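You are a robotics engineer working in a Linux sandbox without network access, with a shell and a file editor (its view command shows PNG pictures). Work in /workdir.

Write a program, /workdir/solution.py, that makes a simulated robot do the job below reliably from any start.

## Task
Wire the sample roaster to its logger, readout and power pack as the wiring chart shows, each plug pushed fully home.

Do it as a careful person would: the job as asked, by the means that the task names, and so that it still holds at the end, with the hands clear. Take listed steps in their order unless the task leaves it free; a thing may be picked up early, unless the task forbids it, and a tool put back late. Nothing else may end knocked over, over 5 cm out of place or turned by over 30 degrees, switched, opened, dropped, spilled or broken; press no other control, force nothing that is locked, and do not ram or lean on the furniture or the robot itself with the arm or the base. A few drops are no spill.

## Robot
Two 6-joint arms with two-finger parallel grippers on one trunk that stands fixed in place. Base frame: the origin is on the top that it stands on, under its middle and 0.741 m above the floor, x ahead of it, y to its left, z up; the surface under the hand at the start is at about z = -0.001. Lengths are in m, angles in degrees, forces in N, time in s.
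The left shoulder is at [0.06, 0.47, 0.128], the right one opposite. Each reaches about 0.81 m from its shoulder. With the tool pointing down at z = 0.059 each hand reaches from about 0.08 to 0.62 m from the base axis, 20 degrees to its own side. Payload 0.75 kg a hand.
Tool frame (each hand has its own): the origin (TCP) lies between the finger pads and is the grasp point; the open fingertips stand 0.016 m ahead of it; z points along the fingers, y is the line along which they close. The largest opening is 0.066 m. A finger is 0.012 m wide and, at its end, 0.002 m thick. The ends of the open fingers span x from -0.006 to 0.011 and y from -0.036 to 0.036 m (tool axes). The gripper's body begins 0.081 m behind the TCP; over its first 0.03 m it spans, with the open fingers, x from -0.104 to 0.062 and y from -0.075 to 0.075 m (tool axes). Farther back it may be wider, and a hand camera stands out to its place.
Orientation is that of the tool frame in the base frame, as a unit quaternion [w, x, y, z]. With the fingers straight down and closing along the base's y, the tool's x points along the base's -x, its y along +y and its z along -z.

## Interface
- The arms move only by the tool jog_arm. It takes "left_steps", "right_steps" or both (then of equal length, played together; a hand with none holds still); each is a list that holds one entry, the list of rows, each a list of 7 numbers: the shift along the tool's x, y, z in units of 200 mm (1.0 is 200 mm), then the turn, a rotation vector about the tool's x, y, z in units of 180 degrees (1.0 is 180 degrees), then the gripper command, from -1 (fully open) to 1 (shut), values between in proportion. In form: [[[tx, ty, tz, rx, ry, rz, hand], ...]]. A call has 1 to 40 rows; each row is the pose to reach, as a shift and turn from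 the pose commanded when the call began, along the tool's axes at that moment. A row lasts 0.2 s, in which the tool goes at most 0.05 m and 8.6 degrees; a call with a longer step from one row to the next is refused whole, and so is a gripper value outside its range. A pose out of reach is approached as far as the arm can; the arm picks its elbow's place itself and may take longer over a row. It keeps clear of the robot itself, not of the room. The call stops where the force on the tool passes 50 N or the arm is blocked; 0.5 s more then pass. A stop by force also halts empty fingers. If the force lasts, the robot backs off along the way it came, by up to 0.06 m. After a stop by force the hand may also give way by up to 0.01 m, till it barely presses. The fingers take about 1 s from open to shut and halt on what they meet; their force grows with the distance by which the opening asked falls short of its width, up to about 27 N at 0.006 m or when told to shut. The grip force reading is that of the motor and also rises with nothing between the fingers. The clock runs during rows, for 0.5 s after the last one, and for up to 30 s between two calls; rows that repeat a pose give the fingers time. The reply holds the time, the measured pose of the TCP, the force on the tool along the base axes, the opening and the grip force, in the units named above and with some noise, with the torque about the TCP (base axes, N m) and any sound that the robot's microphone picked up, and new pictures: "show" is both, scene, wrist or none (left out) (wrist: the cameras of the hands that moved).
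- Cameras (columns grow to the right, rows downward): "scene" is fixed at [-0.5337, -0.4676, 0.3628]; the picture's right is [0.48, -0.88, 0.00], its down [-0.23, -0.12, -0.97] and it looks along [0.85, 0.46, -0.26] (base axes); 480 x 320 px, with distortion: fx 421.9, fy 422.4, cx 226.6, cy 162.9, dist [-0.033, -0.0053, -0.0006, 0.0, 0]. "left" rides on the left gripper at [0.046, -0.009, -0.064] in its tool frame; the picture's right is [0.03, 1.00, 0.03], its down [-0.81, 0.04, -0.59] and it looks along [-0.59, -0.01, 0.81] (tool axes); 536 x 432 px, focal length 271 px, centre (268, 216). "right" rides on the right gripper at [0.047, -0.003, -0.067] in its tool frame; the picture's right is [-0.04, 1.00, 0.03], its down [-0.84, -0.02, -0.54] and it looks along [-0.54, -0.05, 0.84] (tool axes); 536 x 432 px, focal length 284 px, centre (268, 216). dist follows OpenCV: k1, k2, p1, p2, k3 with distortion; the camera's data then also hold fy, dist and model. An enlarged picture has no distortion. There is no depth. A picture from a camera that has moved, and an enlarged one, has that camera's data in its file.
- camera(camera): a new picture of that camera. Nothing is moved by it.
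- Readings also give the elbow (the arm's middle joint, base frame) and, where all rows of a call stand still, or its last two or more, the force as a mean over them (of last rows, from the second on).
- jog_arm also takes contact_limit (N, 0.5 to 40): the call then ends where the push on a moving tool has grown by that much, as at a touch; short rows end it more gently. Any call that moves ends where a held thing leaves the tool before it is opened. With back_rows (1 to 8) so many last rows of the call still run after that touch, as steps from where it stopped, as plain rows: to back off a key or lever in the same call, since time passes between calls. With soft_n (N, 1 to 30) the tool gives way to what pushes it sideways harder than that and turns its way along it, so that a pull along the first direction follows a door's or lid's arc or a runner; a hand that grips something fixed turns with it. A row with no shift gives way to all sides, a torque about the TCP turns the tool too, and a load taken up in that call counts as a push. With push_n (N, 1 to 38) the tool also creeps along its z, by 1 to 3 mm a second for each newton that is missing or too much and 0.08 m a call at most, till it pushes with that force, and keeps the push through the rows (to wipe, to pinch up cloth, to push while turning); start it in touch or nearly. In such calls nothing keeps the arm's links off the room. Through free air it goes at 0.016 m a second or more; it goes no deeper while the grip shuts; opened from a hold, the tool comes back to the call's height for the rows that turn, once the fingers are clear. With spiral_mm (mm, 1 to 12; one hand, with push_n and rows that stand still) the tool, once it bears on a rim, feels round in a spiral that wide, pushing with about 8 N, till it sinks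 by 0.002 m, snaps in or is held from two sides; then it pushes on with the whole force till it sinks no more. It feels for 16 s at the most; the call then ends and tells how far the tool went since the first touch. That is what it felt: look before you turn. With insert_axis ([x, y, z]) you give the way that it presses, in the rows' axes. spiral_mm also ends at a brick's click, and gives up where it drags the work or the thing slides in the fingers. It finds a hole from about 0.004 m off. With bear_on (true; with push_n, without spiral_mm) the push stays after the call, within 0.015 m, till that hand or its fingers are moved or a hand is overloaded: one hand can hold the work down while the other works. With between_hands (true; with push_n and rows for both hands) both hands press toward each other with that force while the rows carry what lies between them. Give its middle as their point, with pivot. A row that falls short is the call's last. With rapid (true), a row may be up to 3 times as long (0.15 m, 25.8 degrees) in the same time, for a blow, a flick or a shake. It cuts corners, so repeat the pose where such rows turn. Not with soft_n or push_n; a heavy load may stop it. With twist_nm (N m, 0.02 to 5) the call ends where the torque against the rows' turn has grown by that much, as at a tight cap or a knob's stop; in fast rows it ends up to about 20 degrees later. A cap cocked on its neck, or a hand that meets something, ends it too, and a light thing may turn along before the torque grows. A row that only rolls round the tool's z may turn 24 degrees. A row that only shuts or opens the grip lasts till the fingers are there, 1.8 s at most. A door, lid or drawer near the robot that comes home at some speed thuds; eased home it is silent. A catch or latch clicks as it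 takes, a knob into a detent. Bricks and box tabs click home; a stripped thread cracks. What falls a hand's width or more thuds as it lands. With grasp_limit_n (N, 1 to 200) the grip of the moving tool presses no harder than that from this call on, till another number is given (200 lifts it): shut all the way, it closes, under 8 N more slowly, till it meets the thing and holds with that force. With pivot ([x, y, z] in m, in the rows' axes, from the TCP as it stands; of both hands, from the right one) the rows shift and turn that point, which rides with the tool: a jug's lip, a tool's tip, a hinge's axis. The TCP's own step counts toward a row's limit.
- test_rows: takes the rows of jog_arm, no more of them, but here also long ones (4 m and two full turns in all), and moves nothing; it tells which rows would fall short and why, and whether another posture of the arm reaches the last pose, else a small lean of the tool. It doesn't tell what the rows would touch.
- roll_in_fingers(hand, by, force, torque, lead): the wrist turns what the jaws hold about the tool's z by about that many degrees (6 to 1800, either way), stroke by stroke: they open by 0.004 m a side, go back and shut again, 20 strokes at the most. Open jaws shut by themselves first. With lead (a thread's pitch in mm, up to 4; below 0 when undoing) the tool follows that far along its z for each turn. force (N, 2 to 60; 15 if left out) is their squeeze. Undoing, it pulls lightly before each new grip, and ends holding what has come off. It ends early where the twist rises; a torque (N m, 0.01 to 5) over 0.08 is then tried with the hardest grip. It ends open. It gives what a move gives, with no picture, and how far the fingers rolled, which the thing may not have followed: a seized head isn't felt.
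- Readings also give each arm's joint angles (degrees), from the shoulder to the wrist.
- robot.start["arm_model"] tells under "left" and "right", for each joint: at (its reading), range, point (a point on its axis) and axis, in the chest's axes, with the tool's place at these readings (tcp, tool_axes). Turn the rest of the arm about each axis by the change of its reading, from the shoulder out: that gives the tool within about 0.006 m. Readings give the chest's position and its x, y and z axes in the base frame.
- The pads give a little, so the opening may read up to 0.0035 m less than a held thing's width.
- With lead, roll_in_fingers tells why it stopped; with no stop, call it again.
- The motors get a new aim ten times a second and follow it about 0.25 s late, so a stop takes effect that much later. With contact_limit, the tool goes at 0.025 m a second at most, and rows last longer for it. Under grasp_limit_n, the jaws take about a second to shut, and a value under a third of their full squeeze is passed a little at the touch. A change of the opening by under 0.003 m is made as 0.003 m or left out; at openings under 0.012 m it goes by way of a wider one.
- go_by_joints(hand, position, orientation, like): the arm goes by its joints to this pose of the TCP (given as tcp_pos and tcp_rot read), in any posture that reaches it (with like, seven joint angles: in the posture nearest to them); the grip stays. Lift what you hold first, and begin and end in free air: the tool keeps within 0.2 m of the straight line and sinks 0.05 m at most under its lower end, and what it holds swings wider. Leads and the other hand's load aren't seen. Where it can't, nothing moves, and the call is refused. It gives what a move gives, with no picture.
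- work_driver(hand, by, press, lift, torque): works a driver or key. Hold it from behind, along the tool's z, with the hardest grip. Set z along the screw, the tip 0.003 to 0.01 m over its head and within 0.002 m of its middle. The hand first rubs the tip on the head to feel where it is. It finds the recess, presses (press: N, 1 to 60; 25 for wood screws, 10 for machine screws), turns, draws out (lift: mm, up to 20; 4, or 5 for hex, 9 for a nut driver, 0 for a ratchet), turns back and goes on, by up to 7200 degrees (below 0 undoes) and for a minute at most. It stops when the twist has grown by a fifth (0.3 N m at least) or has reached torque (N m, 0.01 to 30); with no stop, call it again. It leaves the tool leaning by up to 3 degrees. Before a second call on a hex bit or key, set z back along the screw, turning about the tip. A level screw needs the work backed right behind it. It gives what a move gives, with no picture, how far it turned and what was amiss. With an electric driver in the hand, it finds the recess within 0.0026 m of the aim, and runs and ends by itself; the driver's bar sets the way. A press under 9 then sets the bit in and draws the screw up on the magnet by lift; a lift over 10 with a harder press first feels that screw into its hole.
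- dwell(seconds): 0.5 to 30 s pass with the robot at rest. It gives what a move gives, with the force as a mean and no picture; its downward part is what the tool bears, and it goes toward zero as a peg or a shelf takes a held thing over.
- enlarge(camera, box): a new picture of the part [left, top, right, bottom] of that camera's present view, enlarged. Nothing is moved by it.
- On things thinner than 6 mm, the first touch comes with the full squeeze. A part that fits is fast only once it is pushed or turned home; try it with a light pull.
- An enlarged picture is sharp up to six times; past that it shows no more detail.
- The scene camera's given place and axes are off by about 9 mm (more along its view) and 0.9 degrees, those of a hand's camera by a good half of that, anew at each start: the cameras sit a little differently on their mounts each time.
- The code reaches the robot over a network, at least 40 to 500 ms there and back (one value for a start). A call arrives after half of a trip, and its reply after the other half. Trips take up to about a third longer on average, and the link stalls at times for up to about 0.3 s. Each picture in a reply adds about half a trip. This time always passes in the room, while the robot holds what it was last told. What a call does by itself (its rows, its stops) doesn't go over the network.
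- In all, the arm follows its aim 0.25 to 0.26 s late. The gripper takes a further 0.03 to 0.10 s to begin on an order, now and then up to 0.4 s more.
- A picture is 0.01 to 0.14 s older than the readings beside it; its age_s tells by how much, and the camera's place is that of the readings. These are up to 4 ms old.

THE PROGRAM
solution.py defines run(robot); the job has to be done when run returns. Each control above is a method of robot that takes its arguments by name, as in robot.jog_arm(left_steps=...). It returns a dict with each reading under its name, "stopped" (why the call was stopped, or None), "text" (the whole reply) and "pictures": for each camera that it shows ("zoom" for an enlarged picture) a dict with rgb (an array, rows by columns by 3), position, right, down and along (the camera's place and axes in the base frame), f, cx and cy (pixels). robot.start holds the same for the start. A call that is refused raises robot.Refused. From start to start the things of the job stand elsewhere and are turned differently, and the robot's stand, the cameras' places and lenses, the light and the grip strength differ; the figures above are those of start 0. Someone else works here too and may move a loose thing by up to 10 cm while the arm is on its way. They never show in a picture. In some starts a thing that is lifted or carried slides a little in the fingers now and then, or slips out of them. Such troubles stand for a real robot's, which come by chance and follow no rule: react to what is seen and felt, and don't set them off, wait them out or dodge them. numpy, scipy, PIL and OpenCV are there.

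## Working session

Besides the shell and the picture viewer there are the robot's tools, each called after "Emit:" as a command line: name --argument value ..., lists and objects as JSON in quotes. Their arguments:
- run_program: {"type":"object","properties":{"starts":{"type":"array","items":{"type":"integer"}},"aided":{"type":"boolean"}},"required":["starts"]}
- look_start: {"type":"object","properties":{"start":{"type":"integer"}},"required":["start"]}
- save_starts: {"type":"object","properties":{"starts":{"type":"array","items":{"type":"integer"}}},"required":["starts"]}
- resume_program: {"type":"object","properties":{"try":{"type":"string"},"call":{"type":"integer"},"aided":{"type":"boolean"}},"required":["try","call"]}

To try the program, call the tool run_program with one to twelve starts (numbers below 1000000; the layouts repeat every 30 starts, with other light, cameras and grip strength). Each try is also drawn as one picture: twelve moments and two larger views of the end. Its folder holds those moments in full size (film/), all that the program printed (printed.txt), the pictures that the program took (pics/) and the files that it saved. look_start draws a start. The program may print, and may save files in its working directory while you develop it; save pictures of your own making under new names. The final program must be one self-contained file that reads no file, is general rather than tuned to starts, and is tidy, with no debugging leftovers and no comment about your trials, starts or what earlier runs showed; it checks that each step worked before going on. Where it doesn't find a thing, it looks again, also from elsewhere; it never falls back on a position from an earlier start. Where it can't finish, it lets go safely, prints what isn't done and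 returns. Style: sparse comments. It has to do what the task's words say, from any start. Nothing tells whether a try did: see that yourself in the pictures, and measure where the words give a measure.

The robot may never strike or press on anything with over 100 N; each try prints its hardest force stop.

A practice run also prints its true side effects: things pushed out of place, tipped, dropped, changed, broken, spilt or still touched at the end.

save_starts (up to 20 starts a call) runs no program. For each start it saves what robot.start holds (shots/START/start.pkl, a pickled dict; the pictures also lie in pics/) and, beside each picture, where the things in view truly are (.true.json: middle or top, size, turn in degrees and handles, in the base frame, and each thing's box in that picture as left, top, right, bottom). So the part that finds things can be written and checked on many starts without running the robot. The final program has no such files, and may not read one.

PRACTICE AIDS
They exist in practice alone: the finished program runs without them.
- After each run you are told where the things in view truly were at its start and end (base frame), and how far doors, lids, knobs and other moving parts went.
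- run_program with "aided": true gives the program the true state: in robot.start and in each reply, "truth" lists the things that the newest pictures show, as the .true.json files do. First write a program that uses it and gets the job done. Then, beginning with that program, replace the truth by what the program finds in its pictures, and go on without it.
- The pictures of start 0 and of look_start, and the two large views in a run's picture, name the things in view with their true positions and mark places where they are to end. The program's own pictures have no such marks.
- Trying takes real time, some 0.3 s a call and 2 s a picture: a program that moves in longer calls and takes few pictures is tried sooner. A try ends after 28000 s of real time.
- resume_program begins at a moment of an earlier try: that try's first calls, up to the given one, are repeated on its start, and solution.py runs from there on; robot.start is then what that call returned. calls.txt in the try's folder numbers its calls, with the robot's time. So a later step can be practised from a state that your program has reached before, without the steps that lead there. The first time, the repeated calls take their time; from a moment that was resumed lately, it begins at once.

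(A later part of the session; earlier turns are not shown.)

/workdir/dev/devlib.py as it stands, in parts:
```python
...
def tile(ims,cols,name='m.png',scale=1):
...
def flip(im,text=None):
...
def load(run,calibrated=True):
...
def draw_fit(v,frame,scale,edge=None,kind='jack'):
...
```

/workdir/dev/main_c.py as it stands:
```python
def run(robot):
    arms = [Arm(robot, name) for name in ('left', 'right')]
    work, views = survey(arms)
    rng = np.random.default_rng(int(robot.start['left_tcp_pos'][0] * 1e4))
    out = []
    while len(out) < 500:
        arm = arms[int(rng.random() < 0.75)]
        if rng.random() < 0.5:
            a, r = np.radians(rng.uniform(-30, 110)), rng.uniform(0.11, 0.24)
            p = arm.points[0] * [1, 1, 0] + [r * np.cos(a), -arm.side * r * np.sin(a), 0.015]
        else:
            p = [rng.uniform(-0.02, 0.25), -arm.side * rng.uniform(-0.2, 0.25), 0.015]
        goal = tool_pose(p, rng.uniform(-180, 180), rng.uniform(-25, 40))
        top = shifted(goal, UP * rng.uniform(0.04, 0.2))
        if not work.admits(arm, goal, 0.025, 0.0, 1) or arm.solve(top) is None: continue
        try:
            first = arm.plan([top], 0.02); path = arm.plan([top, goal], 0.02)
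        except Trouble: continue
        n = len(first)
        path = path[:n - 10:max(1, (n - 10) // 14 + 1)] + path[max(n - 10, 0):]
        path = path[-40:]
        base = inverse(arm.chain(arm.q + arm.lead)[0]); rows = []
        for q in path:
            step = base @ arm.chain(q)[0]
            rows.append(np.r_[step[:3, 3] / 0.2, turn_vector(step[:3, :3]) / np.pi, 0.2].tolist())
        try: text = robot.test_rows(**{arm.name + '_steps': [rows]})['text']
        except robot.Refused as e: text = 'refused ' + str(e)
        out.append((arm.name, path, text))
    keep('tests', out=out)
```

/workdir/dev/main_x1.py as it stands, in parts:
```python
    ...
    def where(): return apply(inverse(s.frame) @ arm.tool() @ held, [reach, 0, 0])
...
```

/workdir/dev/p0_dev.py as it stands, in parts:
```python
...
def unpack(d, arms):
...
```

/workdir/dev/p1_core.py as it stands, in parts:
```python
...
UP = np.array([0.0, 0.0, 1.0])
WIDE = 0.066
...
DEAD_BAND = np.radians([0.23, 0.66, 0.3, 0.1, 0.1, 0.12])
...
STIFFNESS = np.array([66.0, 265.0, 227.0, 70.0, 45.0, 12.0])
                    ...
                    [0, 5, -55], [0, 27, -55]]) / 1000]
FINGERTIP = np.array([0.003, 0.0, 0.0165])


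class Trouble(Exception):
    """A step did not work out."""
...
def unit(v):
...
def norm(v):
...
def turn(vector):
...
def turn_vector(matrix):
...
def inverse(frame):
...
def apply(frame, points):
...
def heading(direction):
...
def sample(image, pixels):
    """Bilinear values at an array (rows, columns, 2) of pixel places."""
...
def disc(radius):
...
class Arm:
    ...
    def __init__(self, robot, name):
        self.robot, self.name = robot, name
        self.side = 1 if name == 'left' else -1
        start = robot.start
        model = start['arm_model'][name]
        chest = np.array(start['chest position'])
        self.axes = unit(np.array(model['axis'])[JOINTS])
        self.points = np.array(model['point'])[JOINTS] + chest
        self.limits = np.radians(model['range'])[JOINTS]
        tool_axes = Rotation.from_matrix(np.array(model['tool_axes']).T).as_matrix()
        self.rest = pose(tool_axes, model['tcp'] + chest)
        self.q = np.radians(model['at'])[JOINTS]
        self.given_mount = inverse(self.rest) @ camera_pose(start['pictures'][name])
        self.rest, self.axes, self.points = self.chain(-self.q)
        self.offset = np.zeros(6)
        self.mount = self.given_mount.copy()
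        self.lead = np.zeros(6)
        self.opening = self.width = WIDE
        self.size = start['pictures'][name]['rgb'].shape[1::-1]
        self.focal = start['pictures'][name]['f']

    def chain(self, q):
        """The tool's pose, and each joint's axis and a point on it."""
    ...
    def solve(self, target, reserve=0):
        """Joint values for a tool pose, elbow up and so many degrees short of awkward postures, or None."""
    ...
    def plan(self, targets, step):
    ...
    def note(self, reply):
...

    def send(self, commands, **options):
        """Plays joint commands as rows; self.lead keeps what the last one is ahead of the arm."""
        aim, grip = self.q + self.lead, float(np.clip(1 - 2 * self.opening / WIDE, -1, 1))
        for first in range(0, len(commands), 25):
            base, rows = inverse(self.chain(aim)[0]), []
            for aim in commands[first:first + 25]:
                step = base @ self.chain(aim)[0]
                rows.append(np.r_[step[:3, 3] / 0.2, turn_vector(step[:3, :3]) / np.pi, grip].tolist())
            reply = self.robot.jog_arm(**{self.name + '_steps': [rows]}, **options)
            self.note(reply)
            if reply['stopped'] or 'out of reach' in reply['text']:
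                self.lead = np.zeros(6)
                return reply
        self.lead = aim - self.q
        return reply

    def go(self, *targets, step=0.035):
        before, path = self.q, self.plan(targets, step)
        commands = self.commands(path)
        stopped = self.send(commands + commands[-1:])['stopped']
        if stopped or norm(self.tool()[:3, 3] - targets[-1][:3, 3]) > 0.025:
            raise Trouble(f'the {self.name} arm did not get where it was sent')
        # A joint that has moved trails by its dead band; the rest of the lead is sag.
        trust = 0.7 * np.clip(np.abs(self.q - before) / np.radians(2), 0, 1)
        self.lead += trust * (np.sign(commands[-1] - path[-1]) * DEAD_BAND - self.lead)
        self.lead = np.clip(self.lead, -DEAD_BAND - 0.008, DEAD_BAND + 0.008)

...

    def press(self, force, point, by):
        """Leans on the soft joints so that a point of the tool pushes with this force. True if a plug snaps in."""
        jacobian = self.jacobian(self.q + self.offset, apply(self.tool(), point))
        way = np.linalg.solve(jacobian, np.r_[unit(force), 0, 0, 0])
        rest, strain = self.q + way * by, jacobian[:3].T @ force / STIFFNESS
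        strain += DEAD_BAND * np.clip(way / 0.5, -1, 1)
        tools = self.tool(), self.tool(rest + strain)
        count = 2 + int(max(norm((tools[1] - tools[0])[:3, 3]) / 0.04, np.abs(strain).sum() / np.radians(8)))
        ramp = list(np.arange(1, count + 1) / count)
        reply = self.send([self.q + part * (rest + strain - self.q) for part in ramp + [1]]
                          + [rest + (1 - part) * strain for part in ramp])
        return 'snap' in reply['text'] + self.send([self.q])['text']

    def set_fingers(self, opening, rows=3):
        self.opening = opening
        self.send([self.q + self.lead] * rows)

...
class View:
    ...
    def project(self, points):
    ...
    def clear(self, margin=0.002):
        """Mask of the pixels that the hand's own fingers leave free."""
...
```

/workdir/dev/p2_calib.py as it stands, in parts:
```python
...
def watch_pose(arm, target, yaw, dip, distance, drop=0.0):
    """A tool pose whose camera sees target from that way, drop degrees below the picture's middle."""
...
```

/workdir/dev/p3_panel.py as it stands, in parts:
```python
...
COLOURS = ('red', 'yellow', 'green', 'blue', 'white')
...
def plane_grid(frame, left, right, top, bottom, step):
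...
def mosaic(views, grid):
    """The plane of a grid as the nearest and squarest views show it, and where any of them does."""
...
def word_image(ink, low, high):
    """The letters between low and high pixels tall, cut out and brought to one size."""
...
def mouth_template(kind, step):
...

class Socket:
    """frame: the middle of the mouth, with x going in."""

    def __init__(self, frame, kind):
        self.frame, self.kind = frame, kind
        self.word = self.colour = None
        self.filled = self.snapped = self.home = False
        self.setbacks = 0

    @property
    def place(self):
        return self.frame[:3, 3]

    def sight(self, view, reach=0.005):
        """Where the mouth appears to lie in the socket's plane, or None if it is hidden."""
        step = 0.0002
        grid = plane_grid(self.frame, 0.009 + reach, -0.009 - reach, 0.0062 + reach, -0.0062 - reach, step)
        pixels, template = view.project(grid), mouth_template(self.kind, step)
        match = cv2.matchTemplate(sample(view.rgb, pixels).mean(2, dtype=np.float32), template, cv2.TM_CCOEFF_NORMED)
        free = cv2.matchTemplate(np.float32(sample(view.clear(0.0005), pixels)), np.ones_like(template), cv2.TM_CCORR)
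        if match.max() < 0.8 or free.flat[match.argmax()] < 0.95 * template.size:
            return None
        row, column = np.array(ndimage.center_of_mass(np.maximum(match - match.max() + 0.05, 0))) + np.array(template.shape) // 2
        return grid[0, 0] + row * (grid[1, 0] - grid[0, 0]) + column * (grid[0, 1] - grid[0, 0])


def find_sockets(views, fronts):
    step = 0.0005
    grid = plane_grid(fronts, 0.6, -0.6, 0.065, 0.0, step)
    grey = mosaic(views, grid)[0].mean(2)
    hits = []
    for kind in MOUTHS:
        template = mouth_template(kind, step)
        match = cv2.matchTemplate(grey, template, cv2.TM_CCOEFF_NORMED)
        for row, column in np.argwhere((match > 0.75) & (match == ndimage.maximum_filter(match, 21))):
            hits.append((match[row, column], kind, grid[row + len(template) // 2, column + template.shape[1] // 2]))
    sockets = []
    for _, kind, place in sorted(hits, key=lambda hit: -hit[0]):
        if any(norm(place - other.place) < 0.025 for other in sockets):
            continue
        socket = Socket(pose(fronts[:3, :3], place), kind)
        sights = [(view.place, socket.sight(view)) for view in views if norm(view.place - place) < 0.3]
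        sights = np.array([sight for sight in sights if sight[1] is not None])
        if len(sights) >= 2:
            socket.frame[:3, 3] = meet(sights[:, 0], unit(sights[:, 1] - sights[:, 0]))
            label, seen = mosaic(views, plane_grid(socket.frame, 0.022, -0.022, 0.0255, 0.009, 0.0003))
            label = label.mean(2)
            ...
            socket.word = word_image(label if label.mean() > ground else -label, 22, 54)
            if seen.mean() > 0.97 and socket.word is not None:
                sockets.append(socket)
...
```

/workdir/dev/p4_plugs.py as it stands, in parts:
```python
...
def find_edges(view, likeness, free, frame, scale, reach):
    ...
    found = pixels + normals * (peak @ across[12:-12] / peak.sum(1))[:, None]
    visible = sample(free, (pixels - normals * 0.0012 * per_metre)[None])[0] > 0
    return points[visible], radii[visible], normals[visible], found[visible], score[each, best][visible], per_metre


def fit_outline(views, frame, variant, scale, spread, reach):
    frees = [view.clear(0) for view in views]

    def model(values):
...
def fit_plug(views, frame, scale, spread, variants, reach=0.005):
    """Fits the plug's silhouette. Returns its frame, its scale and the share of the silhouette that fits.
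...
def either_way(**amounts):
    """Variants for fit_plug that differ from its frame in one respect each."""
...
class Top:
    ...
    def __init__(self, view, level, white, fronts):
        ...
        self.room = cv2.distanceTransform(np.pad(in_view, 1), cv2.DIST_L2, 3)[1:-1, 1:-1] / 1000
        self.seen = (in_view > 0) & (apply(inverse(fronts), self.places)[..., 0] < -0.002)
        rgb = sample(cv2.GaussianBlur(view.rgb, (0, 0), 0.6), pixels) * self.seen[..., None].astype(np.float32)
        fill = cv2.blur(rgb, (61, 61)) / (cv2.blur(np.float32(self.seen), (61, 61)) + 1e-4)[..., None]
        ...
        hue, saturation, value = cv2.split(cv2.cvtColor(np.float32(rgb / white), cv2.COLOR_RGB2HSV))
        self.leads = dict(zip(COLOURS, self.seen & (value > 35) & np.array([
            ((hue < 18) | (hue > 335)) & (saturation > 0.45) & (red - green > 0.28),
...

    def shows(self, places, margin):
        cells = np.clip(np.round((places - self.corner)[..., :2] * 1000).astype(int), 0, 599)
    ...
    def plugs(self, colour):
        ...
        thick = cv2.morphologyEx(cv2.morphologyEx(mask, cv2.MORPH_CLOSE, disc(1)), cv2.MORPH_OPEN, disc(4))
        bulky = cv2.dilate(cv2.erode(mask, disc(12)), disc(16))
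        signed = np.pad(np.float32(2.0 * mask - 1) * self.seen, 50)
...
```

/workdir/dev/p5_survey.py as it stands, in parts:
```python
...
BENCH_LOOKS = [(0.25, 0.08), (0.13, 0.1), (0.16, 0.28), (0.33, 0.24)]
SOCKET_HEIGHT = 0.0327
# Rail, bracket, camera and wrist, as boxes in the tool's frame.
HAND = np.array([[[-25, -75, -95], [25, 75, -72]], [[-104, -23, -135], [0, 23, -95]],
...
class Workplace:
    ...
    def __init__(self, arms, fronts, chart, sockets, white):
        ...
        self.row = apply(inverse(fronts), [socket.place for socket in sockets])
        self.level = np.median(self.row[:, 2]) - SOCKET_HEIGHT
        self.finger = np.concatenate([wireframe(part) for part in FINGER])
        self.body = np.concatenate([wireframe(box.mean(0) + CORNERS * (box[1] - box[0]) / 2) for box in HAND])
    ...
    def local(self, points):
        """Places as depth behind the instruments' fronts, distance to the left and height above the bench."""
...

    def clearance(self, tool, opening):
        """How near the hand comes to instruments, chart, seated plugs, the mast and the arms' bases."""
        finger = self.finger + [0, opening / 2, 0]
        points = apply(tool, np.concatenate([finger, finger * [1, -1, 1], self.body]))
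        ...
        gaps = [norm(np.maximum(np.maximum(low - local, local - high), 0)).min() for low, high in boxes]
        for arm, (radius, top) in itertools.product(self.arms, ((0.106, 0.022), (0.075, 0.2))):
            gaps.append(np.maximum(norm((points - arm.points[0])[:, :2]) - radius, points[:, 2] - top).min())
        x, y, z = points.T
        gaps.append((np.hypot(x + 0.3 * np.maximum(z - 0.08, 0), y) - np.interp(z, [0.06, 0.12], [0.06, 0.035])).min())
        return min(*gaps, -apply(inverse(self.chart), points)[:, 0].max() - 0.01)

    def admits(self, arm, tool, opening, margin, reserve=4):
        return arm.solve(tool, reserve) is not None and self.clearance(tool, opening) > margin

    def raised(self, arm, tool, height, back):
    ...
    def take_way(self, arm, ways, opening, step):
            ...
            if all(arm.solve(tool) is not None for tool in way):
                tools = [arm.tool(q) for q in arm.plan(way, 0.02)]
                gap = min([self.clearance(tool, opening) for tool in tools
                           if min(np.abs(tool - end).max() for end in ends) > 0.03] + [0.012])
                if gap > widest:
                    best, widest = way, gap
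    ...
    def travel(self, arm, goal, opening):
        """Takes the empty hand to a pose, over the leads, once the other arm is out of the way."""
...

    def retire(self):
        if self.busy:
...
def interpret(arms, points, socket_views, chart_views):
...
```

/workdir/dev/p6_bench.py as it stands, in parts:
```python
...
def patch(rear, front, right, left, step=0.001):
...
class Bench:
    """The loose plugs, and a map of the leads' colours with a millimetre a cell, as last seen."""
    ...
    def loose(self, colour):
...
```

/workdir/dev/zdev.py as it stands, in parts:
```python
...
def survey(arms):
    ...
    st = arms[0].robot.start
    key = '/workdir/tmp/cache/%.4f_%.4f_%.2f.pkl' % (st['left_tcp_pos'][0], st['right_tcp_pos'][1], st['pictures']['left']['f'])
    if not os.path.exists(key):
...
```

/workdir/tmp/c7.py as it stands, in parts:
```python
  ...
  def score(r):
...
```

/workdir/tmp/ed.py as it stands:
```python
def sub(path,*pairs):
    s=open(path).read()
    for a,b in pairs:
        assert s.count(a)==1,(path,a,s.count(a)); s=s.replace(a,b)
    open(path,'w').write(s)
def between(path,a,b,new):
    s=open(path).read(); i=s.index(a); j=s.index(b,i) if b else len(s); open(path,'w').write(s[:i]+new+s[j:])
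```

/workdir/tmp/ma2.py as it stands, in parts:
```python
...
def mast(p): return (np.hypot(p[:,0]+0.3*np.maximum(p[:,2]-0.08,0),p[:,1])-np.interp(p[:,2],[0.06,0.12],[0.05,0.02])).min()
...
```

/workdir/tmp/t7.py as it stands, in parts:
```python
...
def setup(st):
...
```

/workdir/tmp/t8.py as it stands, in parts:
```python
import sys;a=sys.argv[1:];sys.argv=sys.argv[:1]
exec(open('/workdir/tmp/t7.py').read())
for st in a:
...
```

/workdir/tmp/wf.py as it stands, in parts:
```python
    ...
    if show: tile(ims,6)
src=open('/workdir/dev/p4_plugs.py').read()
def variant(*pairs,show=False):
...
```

View /workdir/tmp/m.png

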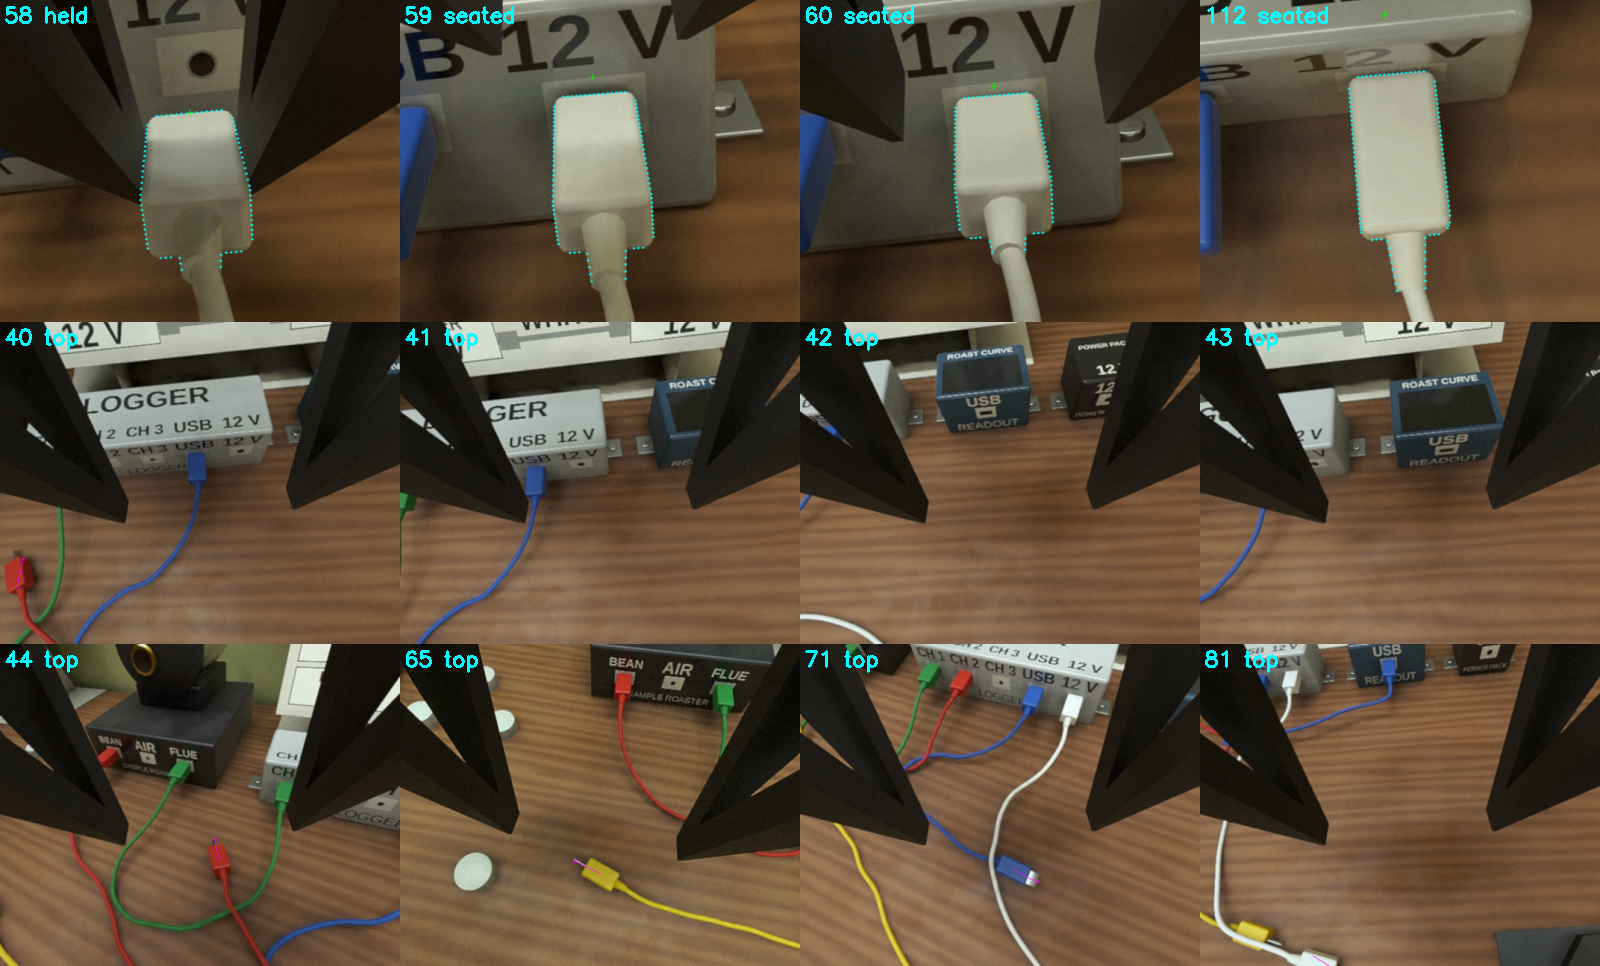

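```bash
cd /workdir; cat > tmp/w2.py <<'E'
import sys;a=sys.argv[1:];sys.argv=sys.argv[:1]
exec(open('/workdir/tmp/t7.py').read())
out=[]
for st in a:
    arms,work,bench,D=setup(int(st))
    T={(x['name'],tuple(x['middle'])) for t in D for v in D[t][0] for x in v.truth or [] if 'plug' in x['name']}
    def crop(p,txt):
        v=min([v for v in D['above'][0] if sample(v.clear(),v.project(p)[None,None])[0,0]] or D['above'][0],key=lambda v:norm(v.place-p))
        g=p+np.dstack([*np.mgrid[50:-50:-.5,50:-50:-.5],np.zeros((200,200))])/1000
        im=sample(v.rgb,v.project(g));cv2.putText(im,txt,(2,14),0,.45,(0,255,255),1);out.append(im)
    for p in bench.plugs:
        if not any(n.startswith(p.colour) and norm(p.place-m)<.02 for n,m in T): crop(p.place,f'{st} false {p.colour[0]} {p.place[0]:.2f} {p.place[1]:.2f}')
    for n,m in T:
        if not any(n.startswith(p.colour) and norm(p.place-m)<.02 for p in bench.plugs): crop(np.array(m),f'{st} miss {n[0]} {m[0]:.2f} {m[1]:.2f}')
tile(out,7)
E
python3 tmp/w2.py 120 121 122 123 124 125 126 127 128 129 130
```

```text
Traceback (most recent call last):
  File "/workdir/tmp/w2.py", line 6, in <module>
    T={(x['name'],tuple(x['middle'])) for t in D for v in D[t][0] for x in v.truth or [] if 'plug' in x['name']}
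                        ~^^^^^^^^^^
KeyError: 'middle'
```

View /workdir/tmp/m.png

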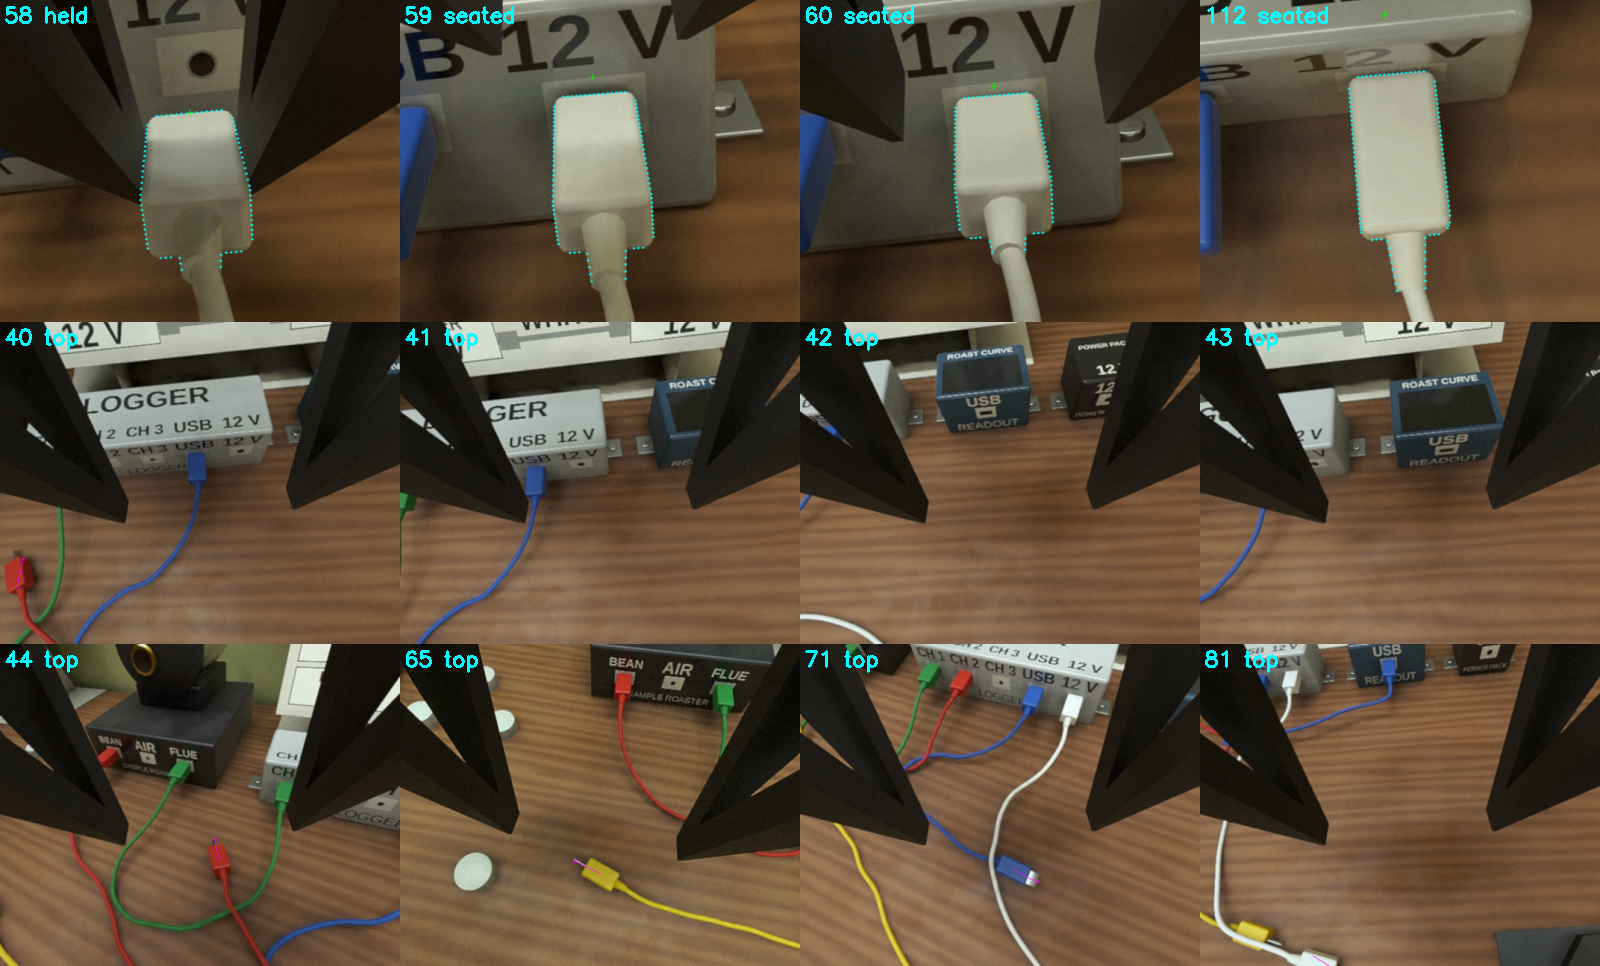

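```bash
cd /workdir && python3 - <<'E'
exec(open('/workdir/dev/devlib.py').read())
arms,R=load('runs/017_start120');print(R[0][2]['start']['truth'][:2])
E
```

```text
[{'name': 'red lead', 'centre': [0.219, -0.026, 0.001], 'corners': [[0.16, -0.217, 0.005], [0.16, -0.217, 0.005], [0.304, 0.16, 0.005], [0.304, 0.16, 0.005]], 'top_z': 0.005}, {'name': 'red plug', 'centre': [0.307, 0.184, 0.005], 'size': [0.016, 0.012, 0.051], 'yaw': -6.0, 'tilt': 90, 'foot_top_z': [-0.001, 0.011]}]
```

```bash
cd /workdir && sed -i "s/x\['middle'\]/x['centre']/" tmp/w2.py && rm tmp/m.png && python3 tmp/w2.py 120 121 122 123 124 125 126 127 128 129 130
```

```text
(no output)
```

View /workdir/tmp/m.png

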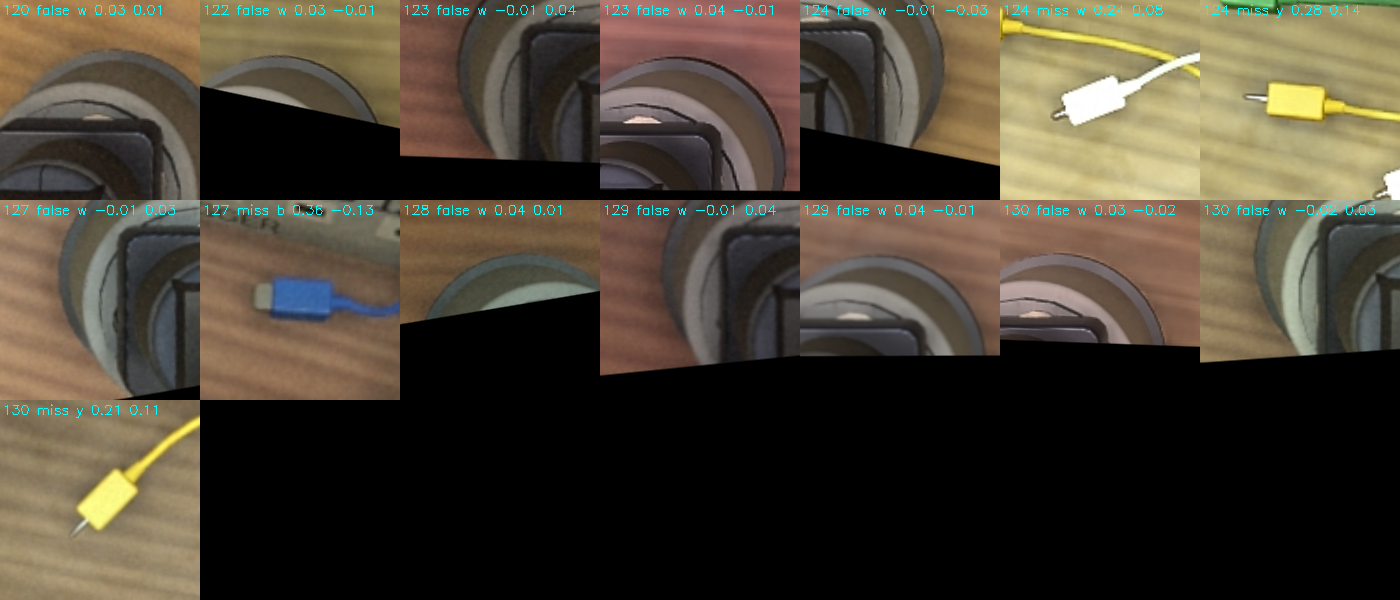

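```bash
cd /workdir && python3 - <<'E'
exec(open('/workdir/tmp/ed.py').read())
sub('/workdir/dev/p4_plugs.py',("""        self.seen = (in_view > 0) & (apply(inverse(fronts), self.places)[..., 0] < -0.002)
""","""        self.bench = (apply(inverse(fronts), self.places)[..., 0] < -0.002) & (norm(self.places[..., :2]) > MAST_FOOT)
        self.seen = (in_view > 0) & self.bench
"""))
sub('/workdir/dev/p1_core.py',("FINGERTIP = np.array([0.003, 0.0, 0.0165])\n","FINGERTIP = np.array([0.003, 0.0, 0.0165])\nMAST_FOOT = 0.06\n"))
E
cat > tmp/w3.py <<'E'
import sys;a=sys.argv[1:];sys.argv=sys.argv[:1]
exec(open('/workdir/tmp/t7.py').read())
out=[];tot=0
def workof(run):
    arms,R=load(run);D={t:(v,d) for t,v,d in R}
    if 'near' not in D:
        st=R[0][2]['start'];C=pickle.load(open('/workdir/tmp/cache/%.4f_%.4f_%.2f.pkl' % (st['left_tcp_pos'][0], st['right_tcp_pos'][1], st['pictures']['left']['f']),'rb'))
        for k in ('near','reading','far'): D[k]=[unpack(x,arms) for x in C[k][0]],None
    return arms,R,interpret(arms,D['cal'][1]['points'],D['near'][0],D['reading'][0]+D['far'][0])
for run in [r for x in a for r in sorted(glob.glob(x))]:
    arms,R,work=workof(run)
    for k,(t,vs,d) in enumerate(R):
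      if t!='top' and not (t=='above' and '013' in run): continue
      for v in vs:
        if not v.truth: continue
        bench=Bench(work,[]);top=bench.note(v)
        T=[(x['name'].split()[0],np.array(x['centre']),x['yaw']+90) for x in v.truth if 'plug' in x['name']]
        def crop(p,c,txt):
            g=p+np.dstack([*np.mgrid[40:-40:-.8,40:-40:-.8],np.zeros((100,100))])/1000;g[...,2]=top.level
            im=sample(v.rgb,v.project(g));cell=np.clip(((g-top.corner)*1000).round().astype(int),0,599)
            m=np.dstack([top.leads[c][cell[...,0],cell[...,1]]*200+55*top.seen[cell[...,0],cell[...,1]]]*3).astype(np.uint8)
            im=np.hstack([im,m]);cv2.putText(im,f'{run[-12:-9]}/{run[-3:]} {k} {txt}',(2,12),0,.4,(0,255,255),1);out.append(im)
        for p in bench.plugs:
            if work.local(p.place)[0]<-.04 and not any(c==p.colour and norm((p.place-m)[:2])<.02 for c,m,y in T): crop(p.place,p.colour,'false')
        for c,m,y in T:
            if m[2]-work.level>.02 or not top.shows(m,.03): continue
            tot+=1;f=[p for p in bench.loose(c) if norm(p.place-m)<.02]
            if not f: crop(m,c,'miss')
            elif abs((heading(f[0].frame[:3,0])-y+180)%360-180)>25: crop(m,c,'yaw')
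print(tot,len(out));tile(out[:63],7)
E
rm tmp/m.png; time python3 tmp/w3.py 'runs/013_start12[2679]' runs/013_start130 'runs/017*'
```

```text
370 20
real	1m15.528s
user	1m16.992s
sys	0m1.686s
```

View /workdir/tmp/m.png

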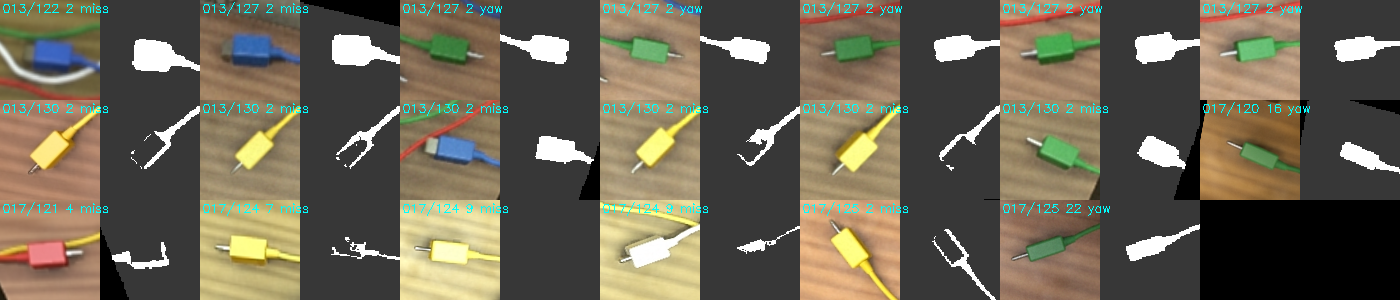

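```bash
cd /workdir && python3 - <<'E'
s=open('/workdir/tmp/w3.py').read()
i=s.index('def workof');j=s.index('for run in')
open('/workdir/dev/devlib.py','a').write(s[i:j]);open('/workdir/tmp/w3.py','w').write(s[:i]+s[j:])
E
cat > tmp/w4.py <<'E'
exec(open('/workdir/dev/devlib.py').read())
def log(*a): pass
S={c:[] for c in COLOURS+('bench',)}
for run in sorted(glob.glob('runs/013_start12*'))+['runs/013_start130']+glob.glob('runs/017_start12[45]'):
    arms,R,work=workof(run)
    for k,(t,vs,d) in enumerate(R):
      if t not in('top','above'): continue
      for v in vs:
        cl=v.clear()
        for x in v.truth or []:
            if 'plug' not in x['name'] or x['centre'][2]-work.level>.012: continue
            m=np.array(x['centre']);p=v.project(m+[0,0,.006])[None,None]
            if not sample(cv2.erode(cl,disc(25),borderValue=0),p)[0,0] or unit(v.place-m)[2]<.6: continue
            rgb=sample(cv2.blur(v.rgb,(3,3)),p).astype(np.float32)
            g=np.median(sample(v.rgb,v.project(m+patch(-.027,.027,-.027,.027,.002))[None])[0],axis=0)
            h=cv2.cvtColor(np.float32(rgb/work.white[v.arm]),cv2.COLOR_RGB2HSV)[0,0];hg=cv2.cvtColor(np.float32(g/work.white[v.arm])[None,None],cv2.COLOR_RGB2HSV)[0,0]
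            r=np.log((rgb[0,0]+15)/(g+15))
            S[x['name'].split()[0]].append([(h[0]+60)%360-60,h[1],h[2],r[1],r[2],r[0]-r[1],r[1]-r[2],r[2]-r[0]]);S['bench'].append([*hg,0,0,0,0,0])
print('hue sat val g b r-g g-b b-r')
for c in S:
    print(c,len(S[c]));print(np.percentile(S[c],[0,4,50,96,100],axis=0).round(2))
Y=np.array(S['yellow']);print(Y[np.argsort(Y[:,1])[:8]].round(2))
E
python3 tmp/w4.py
```

```text
hue sat val g b r-g g-b b-r
red 82
[[ -7.43   0.42 136.59  -0.61  -0.5    0.26  -0.41  -0.84]
 [ -3.78   0.47 154.75  -0.54  -0.43   0.35  -0.31  -0.75]
 [  3.58   0.64 193.72  -0.3   -0.16   0.58  -0.15  -0.43]
 [ 10.17   0.77 236.32  -0.     0.13   0.77   0.14  -0.1 ]
 [ 10.91   0.8  249.95   0.01   0.29   0.82   0.24  -0.05]]
yellow 68
[[ 44.22   0.18 154.3    0.15  -0.74  -0.26  -0.08  -1.11]
 [ 45.55   0.41 170.03   0.31  -0.45  -0.24   0.18  -0.82]
 [ 52.56   0.61 217.03   0.47   0.01  -0.1    0.47  -0.41]
 [ 64.01   0.83 252.72   0.66   0.24   0.01   0.9   -0.08]
 [ 69.04   0.95 252.72   0.71   0.27   0.03   1.26   0.13]]
green 75
[[100.36   0.29  73.77  -0.08  -0.16  -0.97  -0.09   0.13]
 [108.15   0.33 103.97   0.13  -0.1   -0.96   0.02   0.19]
 [134.78   0.49 139.99   0.23   0.04  -0.72   0.18   0.51]
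 [142.09   0.61 196.39   0.43   0.22  -0.26   0.39   0.84]
 [146.44   0.65 208.39   0.44   0.25  -0.17   0.5    1.06]]
blue 70
[[ 41.55   0.08  54.45  -0.42  -0.09  -0.74  -1.15   0.22]
 [198.24   0.47 105.97  -0.12   0.23  -0.7   -0.97   0.54]
 [222.87   0.64 188.23   0.05   0.66  -0.49  -0.63   1.13]
 [226.72   0.74 238.07   0.18   0.95  -0.18  -0.34   1.6 ]
 [236.9    0.76 248.83   0.2    1.1   -0.01   0.25   1.72]]
white 71
[[-29.57   0.01 167.01   0.22   0.55  -0.32  -0.68   0.26]
 [ 37.56   0.02 196.79   0.34   0.65  -0.29  -0.44   0.32]
 [219.87   0.07 246.07   0.66   0.87  -0.2   -0.23   0.4 ]
 [253.31   0.15 268.77   0.86   1.2   -0.05  -0.07   0.66]
 [278.62   0.24 294.68   0.88   1.22  -0.05  -0.01   0.89]]
bench 366
[[  2.6    0.02  69.22   0.     0.     0.     0.     0.  ]
 [  8.99   0.17  88.69   0.     0.     0.     0.     0.  ]
 [ 28.33   0.35 134.23   0.     0.     0.     0.     0.  ]
 [ 93.79   0.52 185.06   0.     0.     0.     0.     0.  ]
 [358.37   0.71 227.85   0.     0.     0.     0.     0.  ]]
[[ 58.14   0.18 252.72   0.15   0.23  -0.05  -0.08   0.13]
 [ 58.14   0.18 252.72   0.15   0.23  -0.05  -0.08   0.13]
 [ 57.28   0.39 239.1    0.58   0.27  -0.19   0.31  -0.12]
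 [ 64.01   0.41 245.47   0.41   0.09  -0.24   0.32  -0.08]
 [ 64.01   0.41 245.47   0.41   0.09  -0.24   0.32  -0.08]
 [ 59.73   0.42 248.97   0.51   0.19  -0.1    0.32  -0.22]
 [ 59.73   0.42 248.97   0.56   0.25  -0.12   0.31  -0.19]
 [ 59.73   0.42 247.01   0.6    0.27  -0.1    0.32  -0.22]]
```

```bash
cd /workdir && python3 - <<'E'
exec(open('/workdir/tmp/ed.py').read())
between('/workdir/dev/p4_plugs.py',"        self.leads = dict(zip(COLOURS","    def shows(","""        glare = (rgb[..., :2].min(2) > 240) & (green > 0.1)
        self.leads = dict(zip(COLOURS, self.seen & (value > 35) & np.array([
            ((hue < 18) | (hue > 335)) & (saturation > 0.37) & (red - green > 0.23),
            (hue > 30) & (hue < 74) & ((saturation > 0.45) | (saturation > 0.3) & (green - blue > 0.15))
            & (green + 0.4 * np.maximum(green - blue - 0.3, 0) > 0.22) | glare & (blue < 0.33) & (rgb[..., 2] < 200),
            (hue > 85) & (hue < 175) & (saturation > 0.26) & (green - red > 0.25),
            (hue > 195) & (hue < 260) & (saturation > 0.36) & (blue - red > 0.4),
            (saturation < 0.3) & ((green > 0.22) | glare) & (blue > 0.33)])))

""")
sub('/workdir/dev/p4_plugs.py',("cv2.dilate(cv2.erode(mask, disc(12)), disc(16))","cv2.dilate(cv2.erode(mask, disc(14)), disc(18))"))
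E
sed -i 's/            elif abs((heading(f\[0\].*$//' tmp/w3.py; rm tmp/m.png; python3 tmp/w3.py 'runs/013_start12[2679]' runs/013_start130 'runs/017*'
```

```text
370 5
```

View /workdir/tmp/m.png

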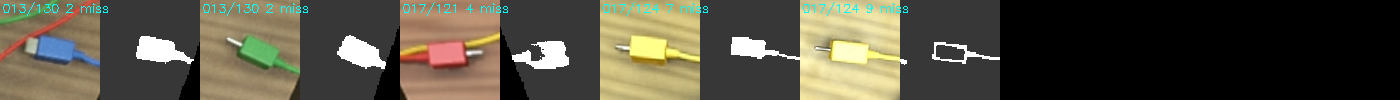

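```bash
cd /workdir && mkdir -p old/dev_v2 && cp dev/p*.py old/dev_v2/ && python3 - <<'E'
exec(open('/workdir/tmp/ed.py').read())
P='/workdir/dev/p1_core.py'
between(P,"    def send(self","    def go(self",'''    def send(self, commands):
        """Plays joint commands as rows; self.lead keeps what the last one is ahead of the arm."""
        aim, grip, aims = self.q + self.lead, float(np.clip(1 - 2 * self.opening / WIDE, -1, 1)), []
        for before, after in zip([aim] + commands, commands):
            step = inverse(self.chain(before)[0]) @ self.chain(after)[0]
            parts = 1 + int(max(norm(step[:3, 3]) / 0.046, norm(turn_vector(step[:3, :3])) / np.radians(7)))
            aims += list(np.linspace(before, after, parts + 1)[1:])
        for first in range(0, len(aims), 25):
            base, rows = inverse(self.chain(aim)[0]), []
            for aim in aims[first:first + 25]:
                step = base @ self.chain(aim)[0]
                rows.append(np.r_[step[:3, 3] / 0.2, turn_vector(step[:3, :3]) / np.pi, grip].tolist())
            try:
                reply = self.robot.jog_arm(**{self.name + '_steps': [rows]})
            except self.robot.Refused as refusal:
                raise Trouble(f'a move of the {self.name} arm was refused') from refusal
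            self.note(reply)
            if reply['stopped'] or 'out of reach' in reply['text']:
                self.lead = np.zeros(6)
                return reply
        self.lead = aim - self.q
        return reply

''')
between(P,"    def press(self","    def set_fingers(self",'''    def press(self, way, force, point, by):
        """Leans on the soft joints so that a point of the tool pushes level with this force. True if a plug snaps in.

        A hard push also rocks from side to side, which frees a plug that binds.
        """
        jacobian = self.jacobian(self.q + self.offset, apply(self.tool(), point))
        advance = np.linalg.solve(jacobian, np.r_[way, 0, 0, 0])
        give = jacobian[:3] / STIFFNESS
        strain = force * way @ give + by * advance + DEAD_BAND * np.clip(advance / 0.5, -1, 1)
        commands = [self.q + part * strain for part in np.linspace(0, 1, 3 + int(force / 12))[1:]]
        if force > 22:
            commands += [self.q + strain + 4 * (turn(way * angle) @ UP) @ give for angle in np.arange(9) * np.pi / 4]
        heard = self.send(commands + [self.q + strain])['text']
        return 'snap' in heard + self.send([self.q + self.lead / 2, self.q])['text']

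''')
P='/workdir/dev/p3_panel.py'
between(P,"class Socket:","def find_sockets",'''class Socket:
    """frame: the middle of the mouth, with x going in."""

    STEP = 0.0002
    LABEL_HEIGHT = 0.0173

    def __init__(self, frame, kind):
        self.frame, self.kind = frame, kind
        self.label = self.word = self.colour = None
        self.filled = self.snapped = self.home = False
        self.setbacks = 0

    @property
    def place(self):
        return self.frame[:3, 3]

    def window(self, height, rows, columns):
        z, y = (np.mgrid[:rows, :columns] - np.reshape([rows - 1, columns - 1], (2, 1, 1)) / 2) * -self.STEP
        return apply(self.frame, np.dstack([np.zeros_like(y), y, z + height]))

    def locate(self, view, template, height, least):
        """The socket's place in its plane, judged by a pattern so high above it; None if that is hidden."""
        reach = 25
        pixels = view.project(self.window(height, *np.add(template.shape, 2 * reach)))
        match = cv2.matchTemplate(sample(view.rgb, pixels).mean(2, dtype=np.float32), template, cv2.TM_CCOEFF_NORMED)
        free = cv2.matchTemplate(np.float32(sample(view.clear(0.0005), pixels)), np.ones_like(template), cv2.TM_CCORR)
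        self.match = match.max()
        if match.max() < least or free.flat[match.argmax()] < 0.9 * template.size:
            return None
        z, y = reach - np.array(ndimage.center_of_mass(np.maximum(match - match.max() + 0.05, 0)))
        return apply(self.frame, [0, y * self.STEP, z * self.STEP])

    def sight(self, view):
        return self.locate(view, mouth_template(self.kind, self.STEP), 0, 0.8)

    def sight_by_label(self, view):
        return self.locate(view, self.label[4:-4, 20:-20], self.LABEL_HEIGHT, 0.6)


''')
between(P,"            label, seen = mosaic(views, plane_grid(socket.frame","            if seen.mean() > 0.97",'''            label, seen = mosaic(views, socket.window(Socket.LABEL_HEIGHT, 83, 220))
            label = socket.label = label.mean(2)
            ground = np.median(np.r_[label[:, :6], label[:, -6:]])
            socket.word = word_image(label if label.mean() > ground else -label, 33, 81)
''')
P='/workdir/dev/p4_plugs.py'
sub(P,("""    visible = sample(free, (pixels - normals * 0.0012 * per_metre)[None])[0] > 0
    return points[visible], radii[visible], normals[visible], found[visible], score[each, best][visible], per_metre
""","""    visible = sample(free, (pixels - normals * 0.0012 * per_metre)[None])[0] > 0
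    # An edge with one strong hue on both sides lies between two faces of the plug.
    within, beyond = (np.diff(np.log(colour[each, best + 12 + shift] + 12)) for shift in (-8, 10))
    inner = (norm(within) > 0.6) & (norm(beyond) > 0.85 * norm(within)) & ((unit(within) * unit(beyond)).sum(1) > 0.97)
    strength = score[each, best] * np.where(inner, 0.1, 1)
    return points[visible], radii[visible], normals[visible], found[visible], strength[visible], per_metre
"""))
P='/workdir/dev/p5_survey.py'
sub(P,("SOCKET_HEIGHT = 0.0327\n","SOCKET_HEIGHT, SOCKET_PITCH = 0.0322, 0.0418\n"),
("        self.level = np.median(self.row[:, 2]) - SOCKET_HEIGHT\n","""        self.scale = np.sort(-np.diff(self.row[:, 1]))[:4].mean() / SOCKET_PITCH
        self.level = np.median(self.row[:, 2]) - SOCKET_HEIGHT * self.scale
"""),
("""    def clearance(self, tool, opening):
        \"\"\"How near the hand comes to instruments, chart, seated plugs, the mast and the arms' bases.\"\"\"
""","""    def clearance(self, arm, q, opening):
        \"\"\"How near the hand comes to instruments, chart, seated plugs, the arms' bases and the mast.\"\"\"
        tool, _, joints = arm.chain(q + arm.offset)
"""),
("""        for arm, (radius, top) in itertools.product(self.arms, ((0.106, 0.022), (0.075, 0.2))):
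            gaps.append(np.maximum(norm((points - arm.points[0])[:, :2]) - radius, points[:, 2] - top).min())
        x, y, z = points.T
        gaps.append((np.hypot(x + 0.3 * np.maximum(z - 0.08, 0), y) - np.interp(z, [0.06, 0.12], [0.06, 0.035])).min())
""","""        for other, (radius, top) in itertools.product(self.arms, ((0.108, 0.13), (0.085, 0.22))):
            gaps.append(np.maximum(norm((points - other.points[0])[:, :2]) - radius, points[:, 2] - top).min())
        for (x, y, z), radius in ((points.T, MAST_FOOT), (np.linspace(joints[2], joints[4], 20).T, 0.095)):
            gaps.append(np.hypot(x + 0.3 * np.maximum(z - 0.08, 0), y).min() - radius)
"""),
("        return arm.solve(tool, reserve) is not None and self.clearance(tool, opening) > margin\n","""        q = arm.solve(tool, reserve)
        return q is not None and self.clearance(arm, q, opening) > margin
"""),
("""                tools = [arm.tool(q) for q in arm.plan(way, 0.02)]
                gap = min([self.clearance(tool, opening) for tool in tools
                           if min(np.abs(tool - end).max() for end in ends) > 0.03] + [0.012])
""","""                gap = min([self.clearance(arm, q, opening) for q in arm.plan(way, 0.02)
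                           if min(np.abs(arm.tool(q) - end).max() for end in ends) > 0.03] + [0.012])
"""),
("""    def retire(self):""","""    def face(self, place, arm, dips, distances, aside=0):
        \"\"\"Brings a camera to look at a place, this arm's if it can. Returns the arm, or None.\"\"\"
        for arm in sorted(self.arms, key=lambda other: other is not arm):
            for dip, distance, turned in itertools.product(dips, distances, (aside, -25, 25, -55, -90)):
                tool = watch_pose(arm, place, self.yaw + turned * arm.side, dip, distance, 16)
                if self.admits(arm, tool, WIDE, 0.015) and (dip > 60 or abs(turned) < 30):
                    self.travel(arm, tool, WIDE)
                    return arm
        return None

    def retire(self):"""))
E
cat > tmp/f1.py <<'E'
exec(open('/workdir/dev/devlib.py').read())
def log(*a): pass
out=[]
for run in [r for x in sys.argv[1:] for r in sorted(glob.glob(x))]:
    arms,R,work=workof(run);o=[]
    for k,(t,vs,d) in enumerate(R):
        if t!='held': continue
        f,s,sh=fit_plug(vs,d['first'],work.scale,(0.003, 0.0025, 0.0025, 0.06, 0.15, 0.15, 1e-4),either_way(pitch=0.35, x=0.006, z=0.004, yaw=0.35), 0.004)
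        o.append(f'{sh:.2f}')
        if sh<.9 or norm(f[:3,3]-d['plug'][:3,3])>.004: out.append(flip(cv2.resize(draw_fit(vs[0],f,s),(300,242),interpolation=cv2.INTER_AREA),f'{run[-3:]} {k} {sh:.2f}'))
    print(run[-3:],round(work.scale,3),*o)
tile(out,5)
E
rm tmp/m.png; python3 tmp/f1.py 'runs/017*'
```

```text
120 1.001 0.94 0.98 1.00 1.00 1.00 0.97 1.00 0.97 0.95 0.93 0.94 1.00
121 1.029 0.97 0.99 0.96 1.00 0.99 1.00 1.00 1.00 1.00 1.00
123 0.976 0.98 0.98 1.00 0.98 0.93 1.00 0.98 1.00 0.98 0.65 1.00 0.96 1.00 1.00
124 0.997 0.94 1.00 1.00 1.00 1.00 0.82 1.00 0.99 1.00 0.83
125 1.037 0.90 0.99 1.00 1.00
128 1.009 0.99 1.00 1.00 1.00 0.94 1.00 1.00 0.99 1.00 1.00 1.00
```

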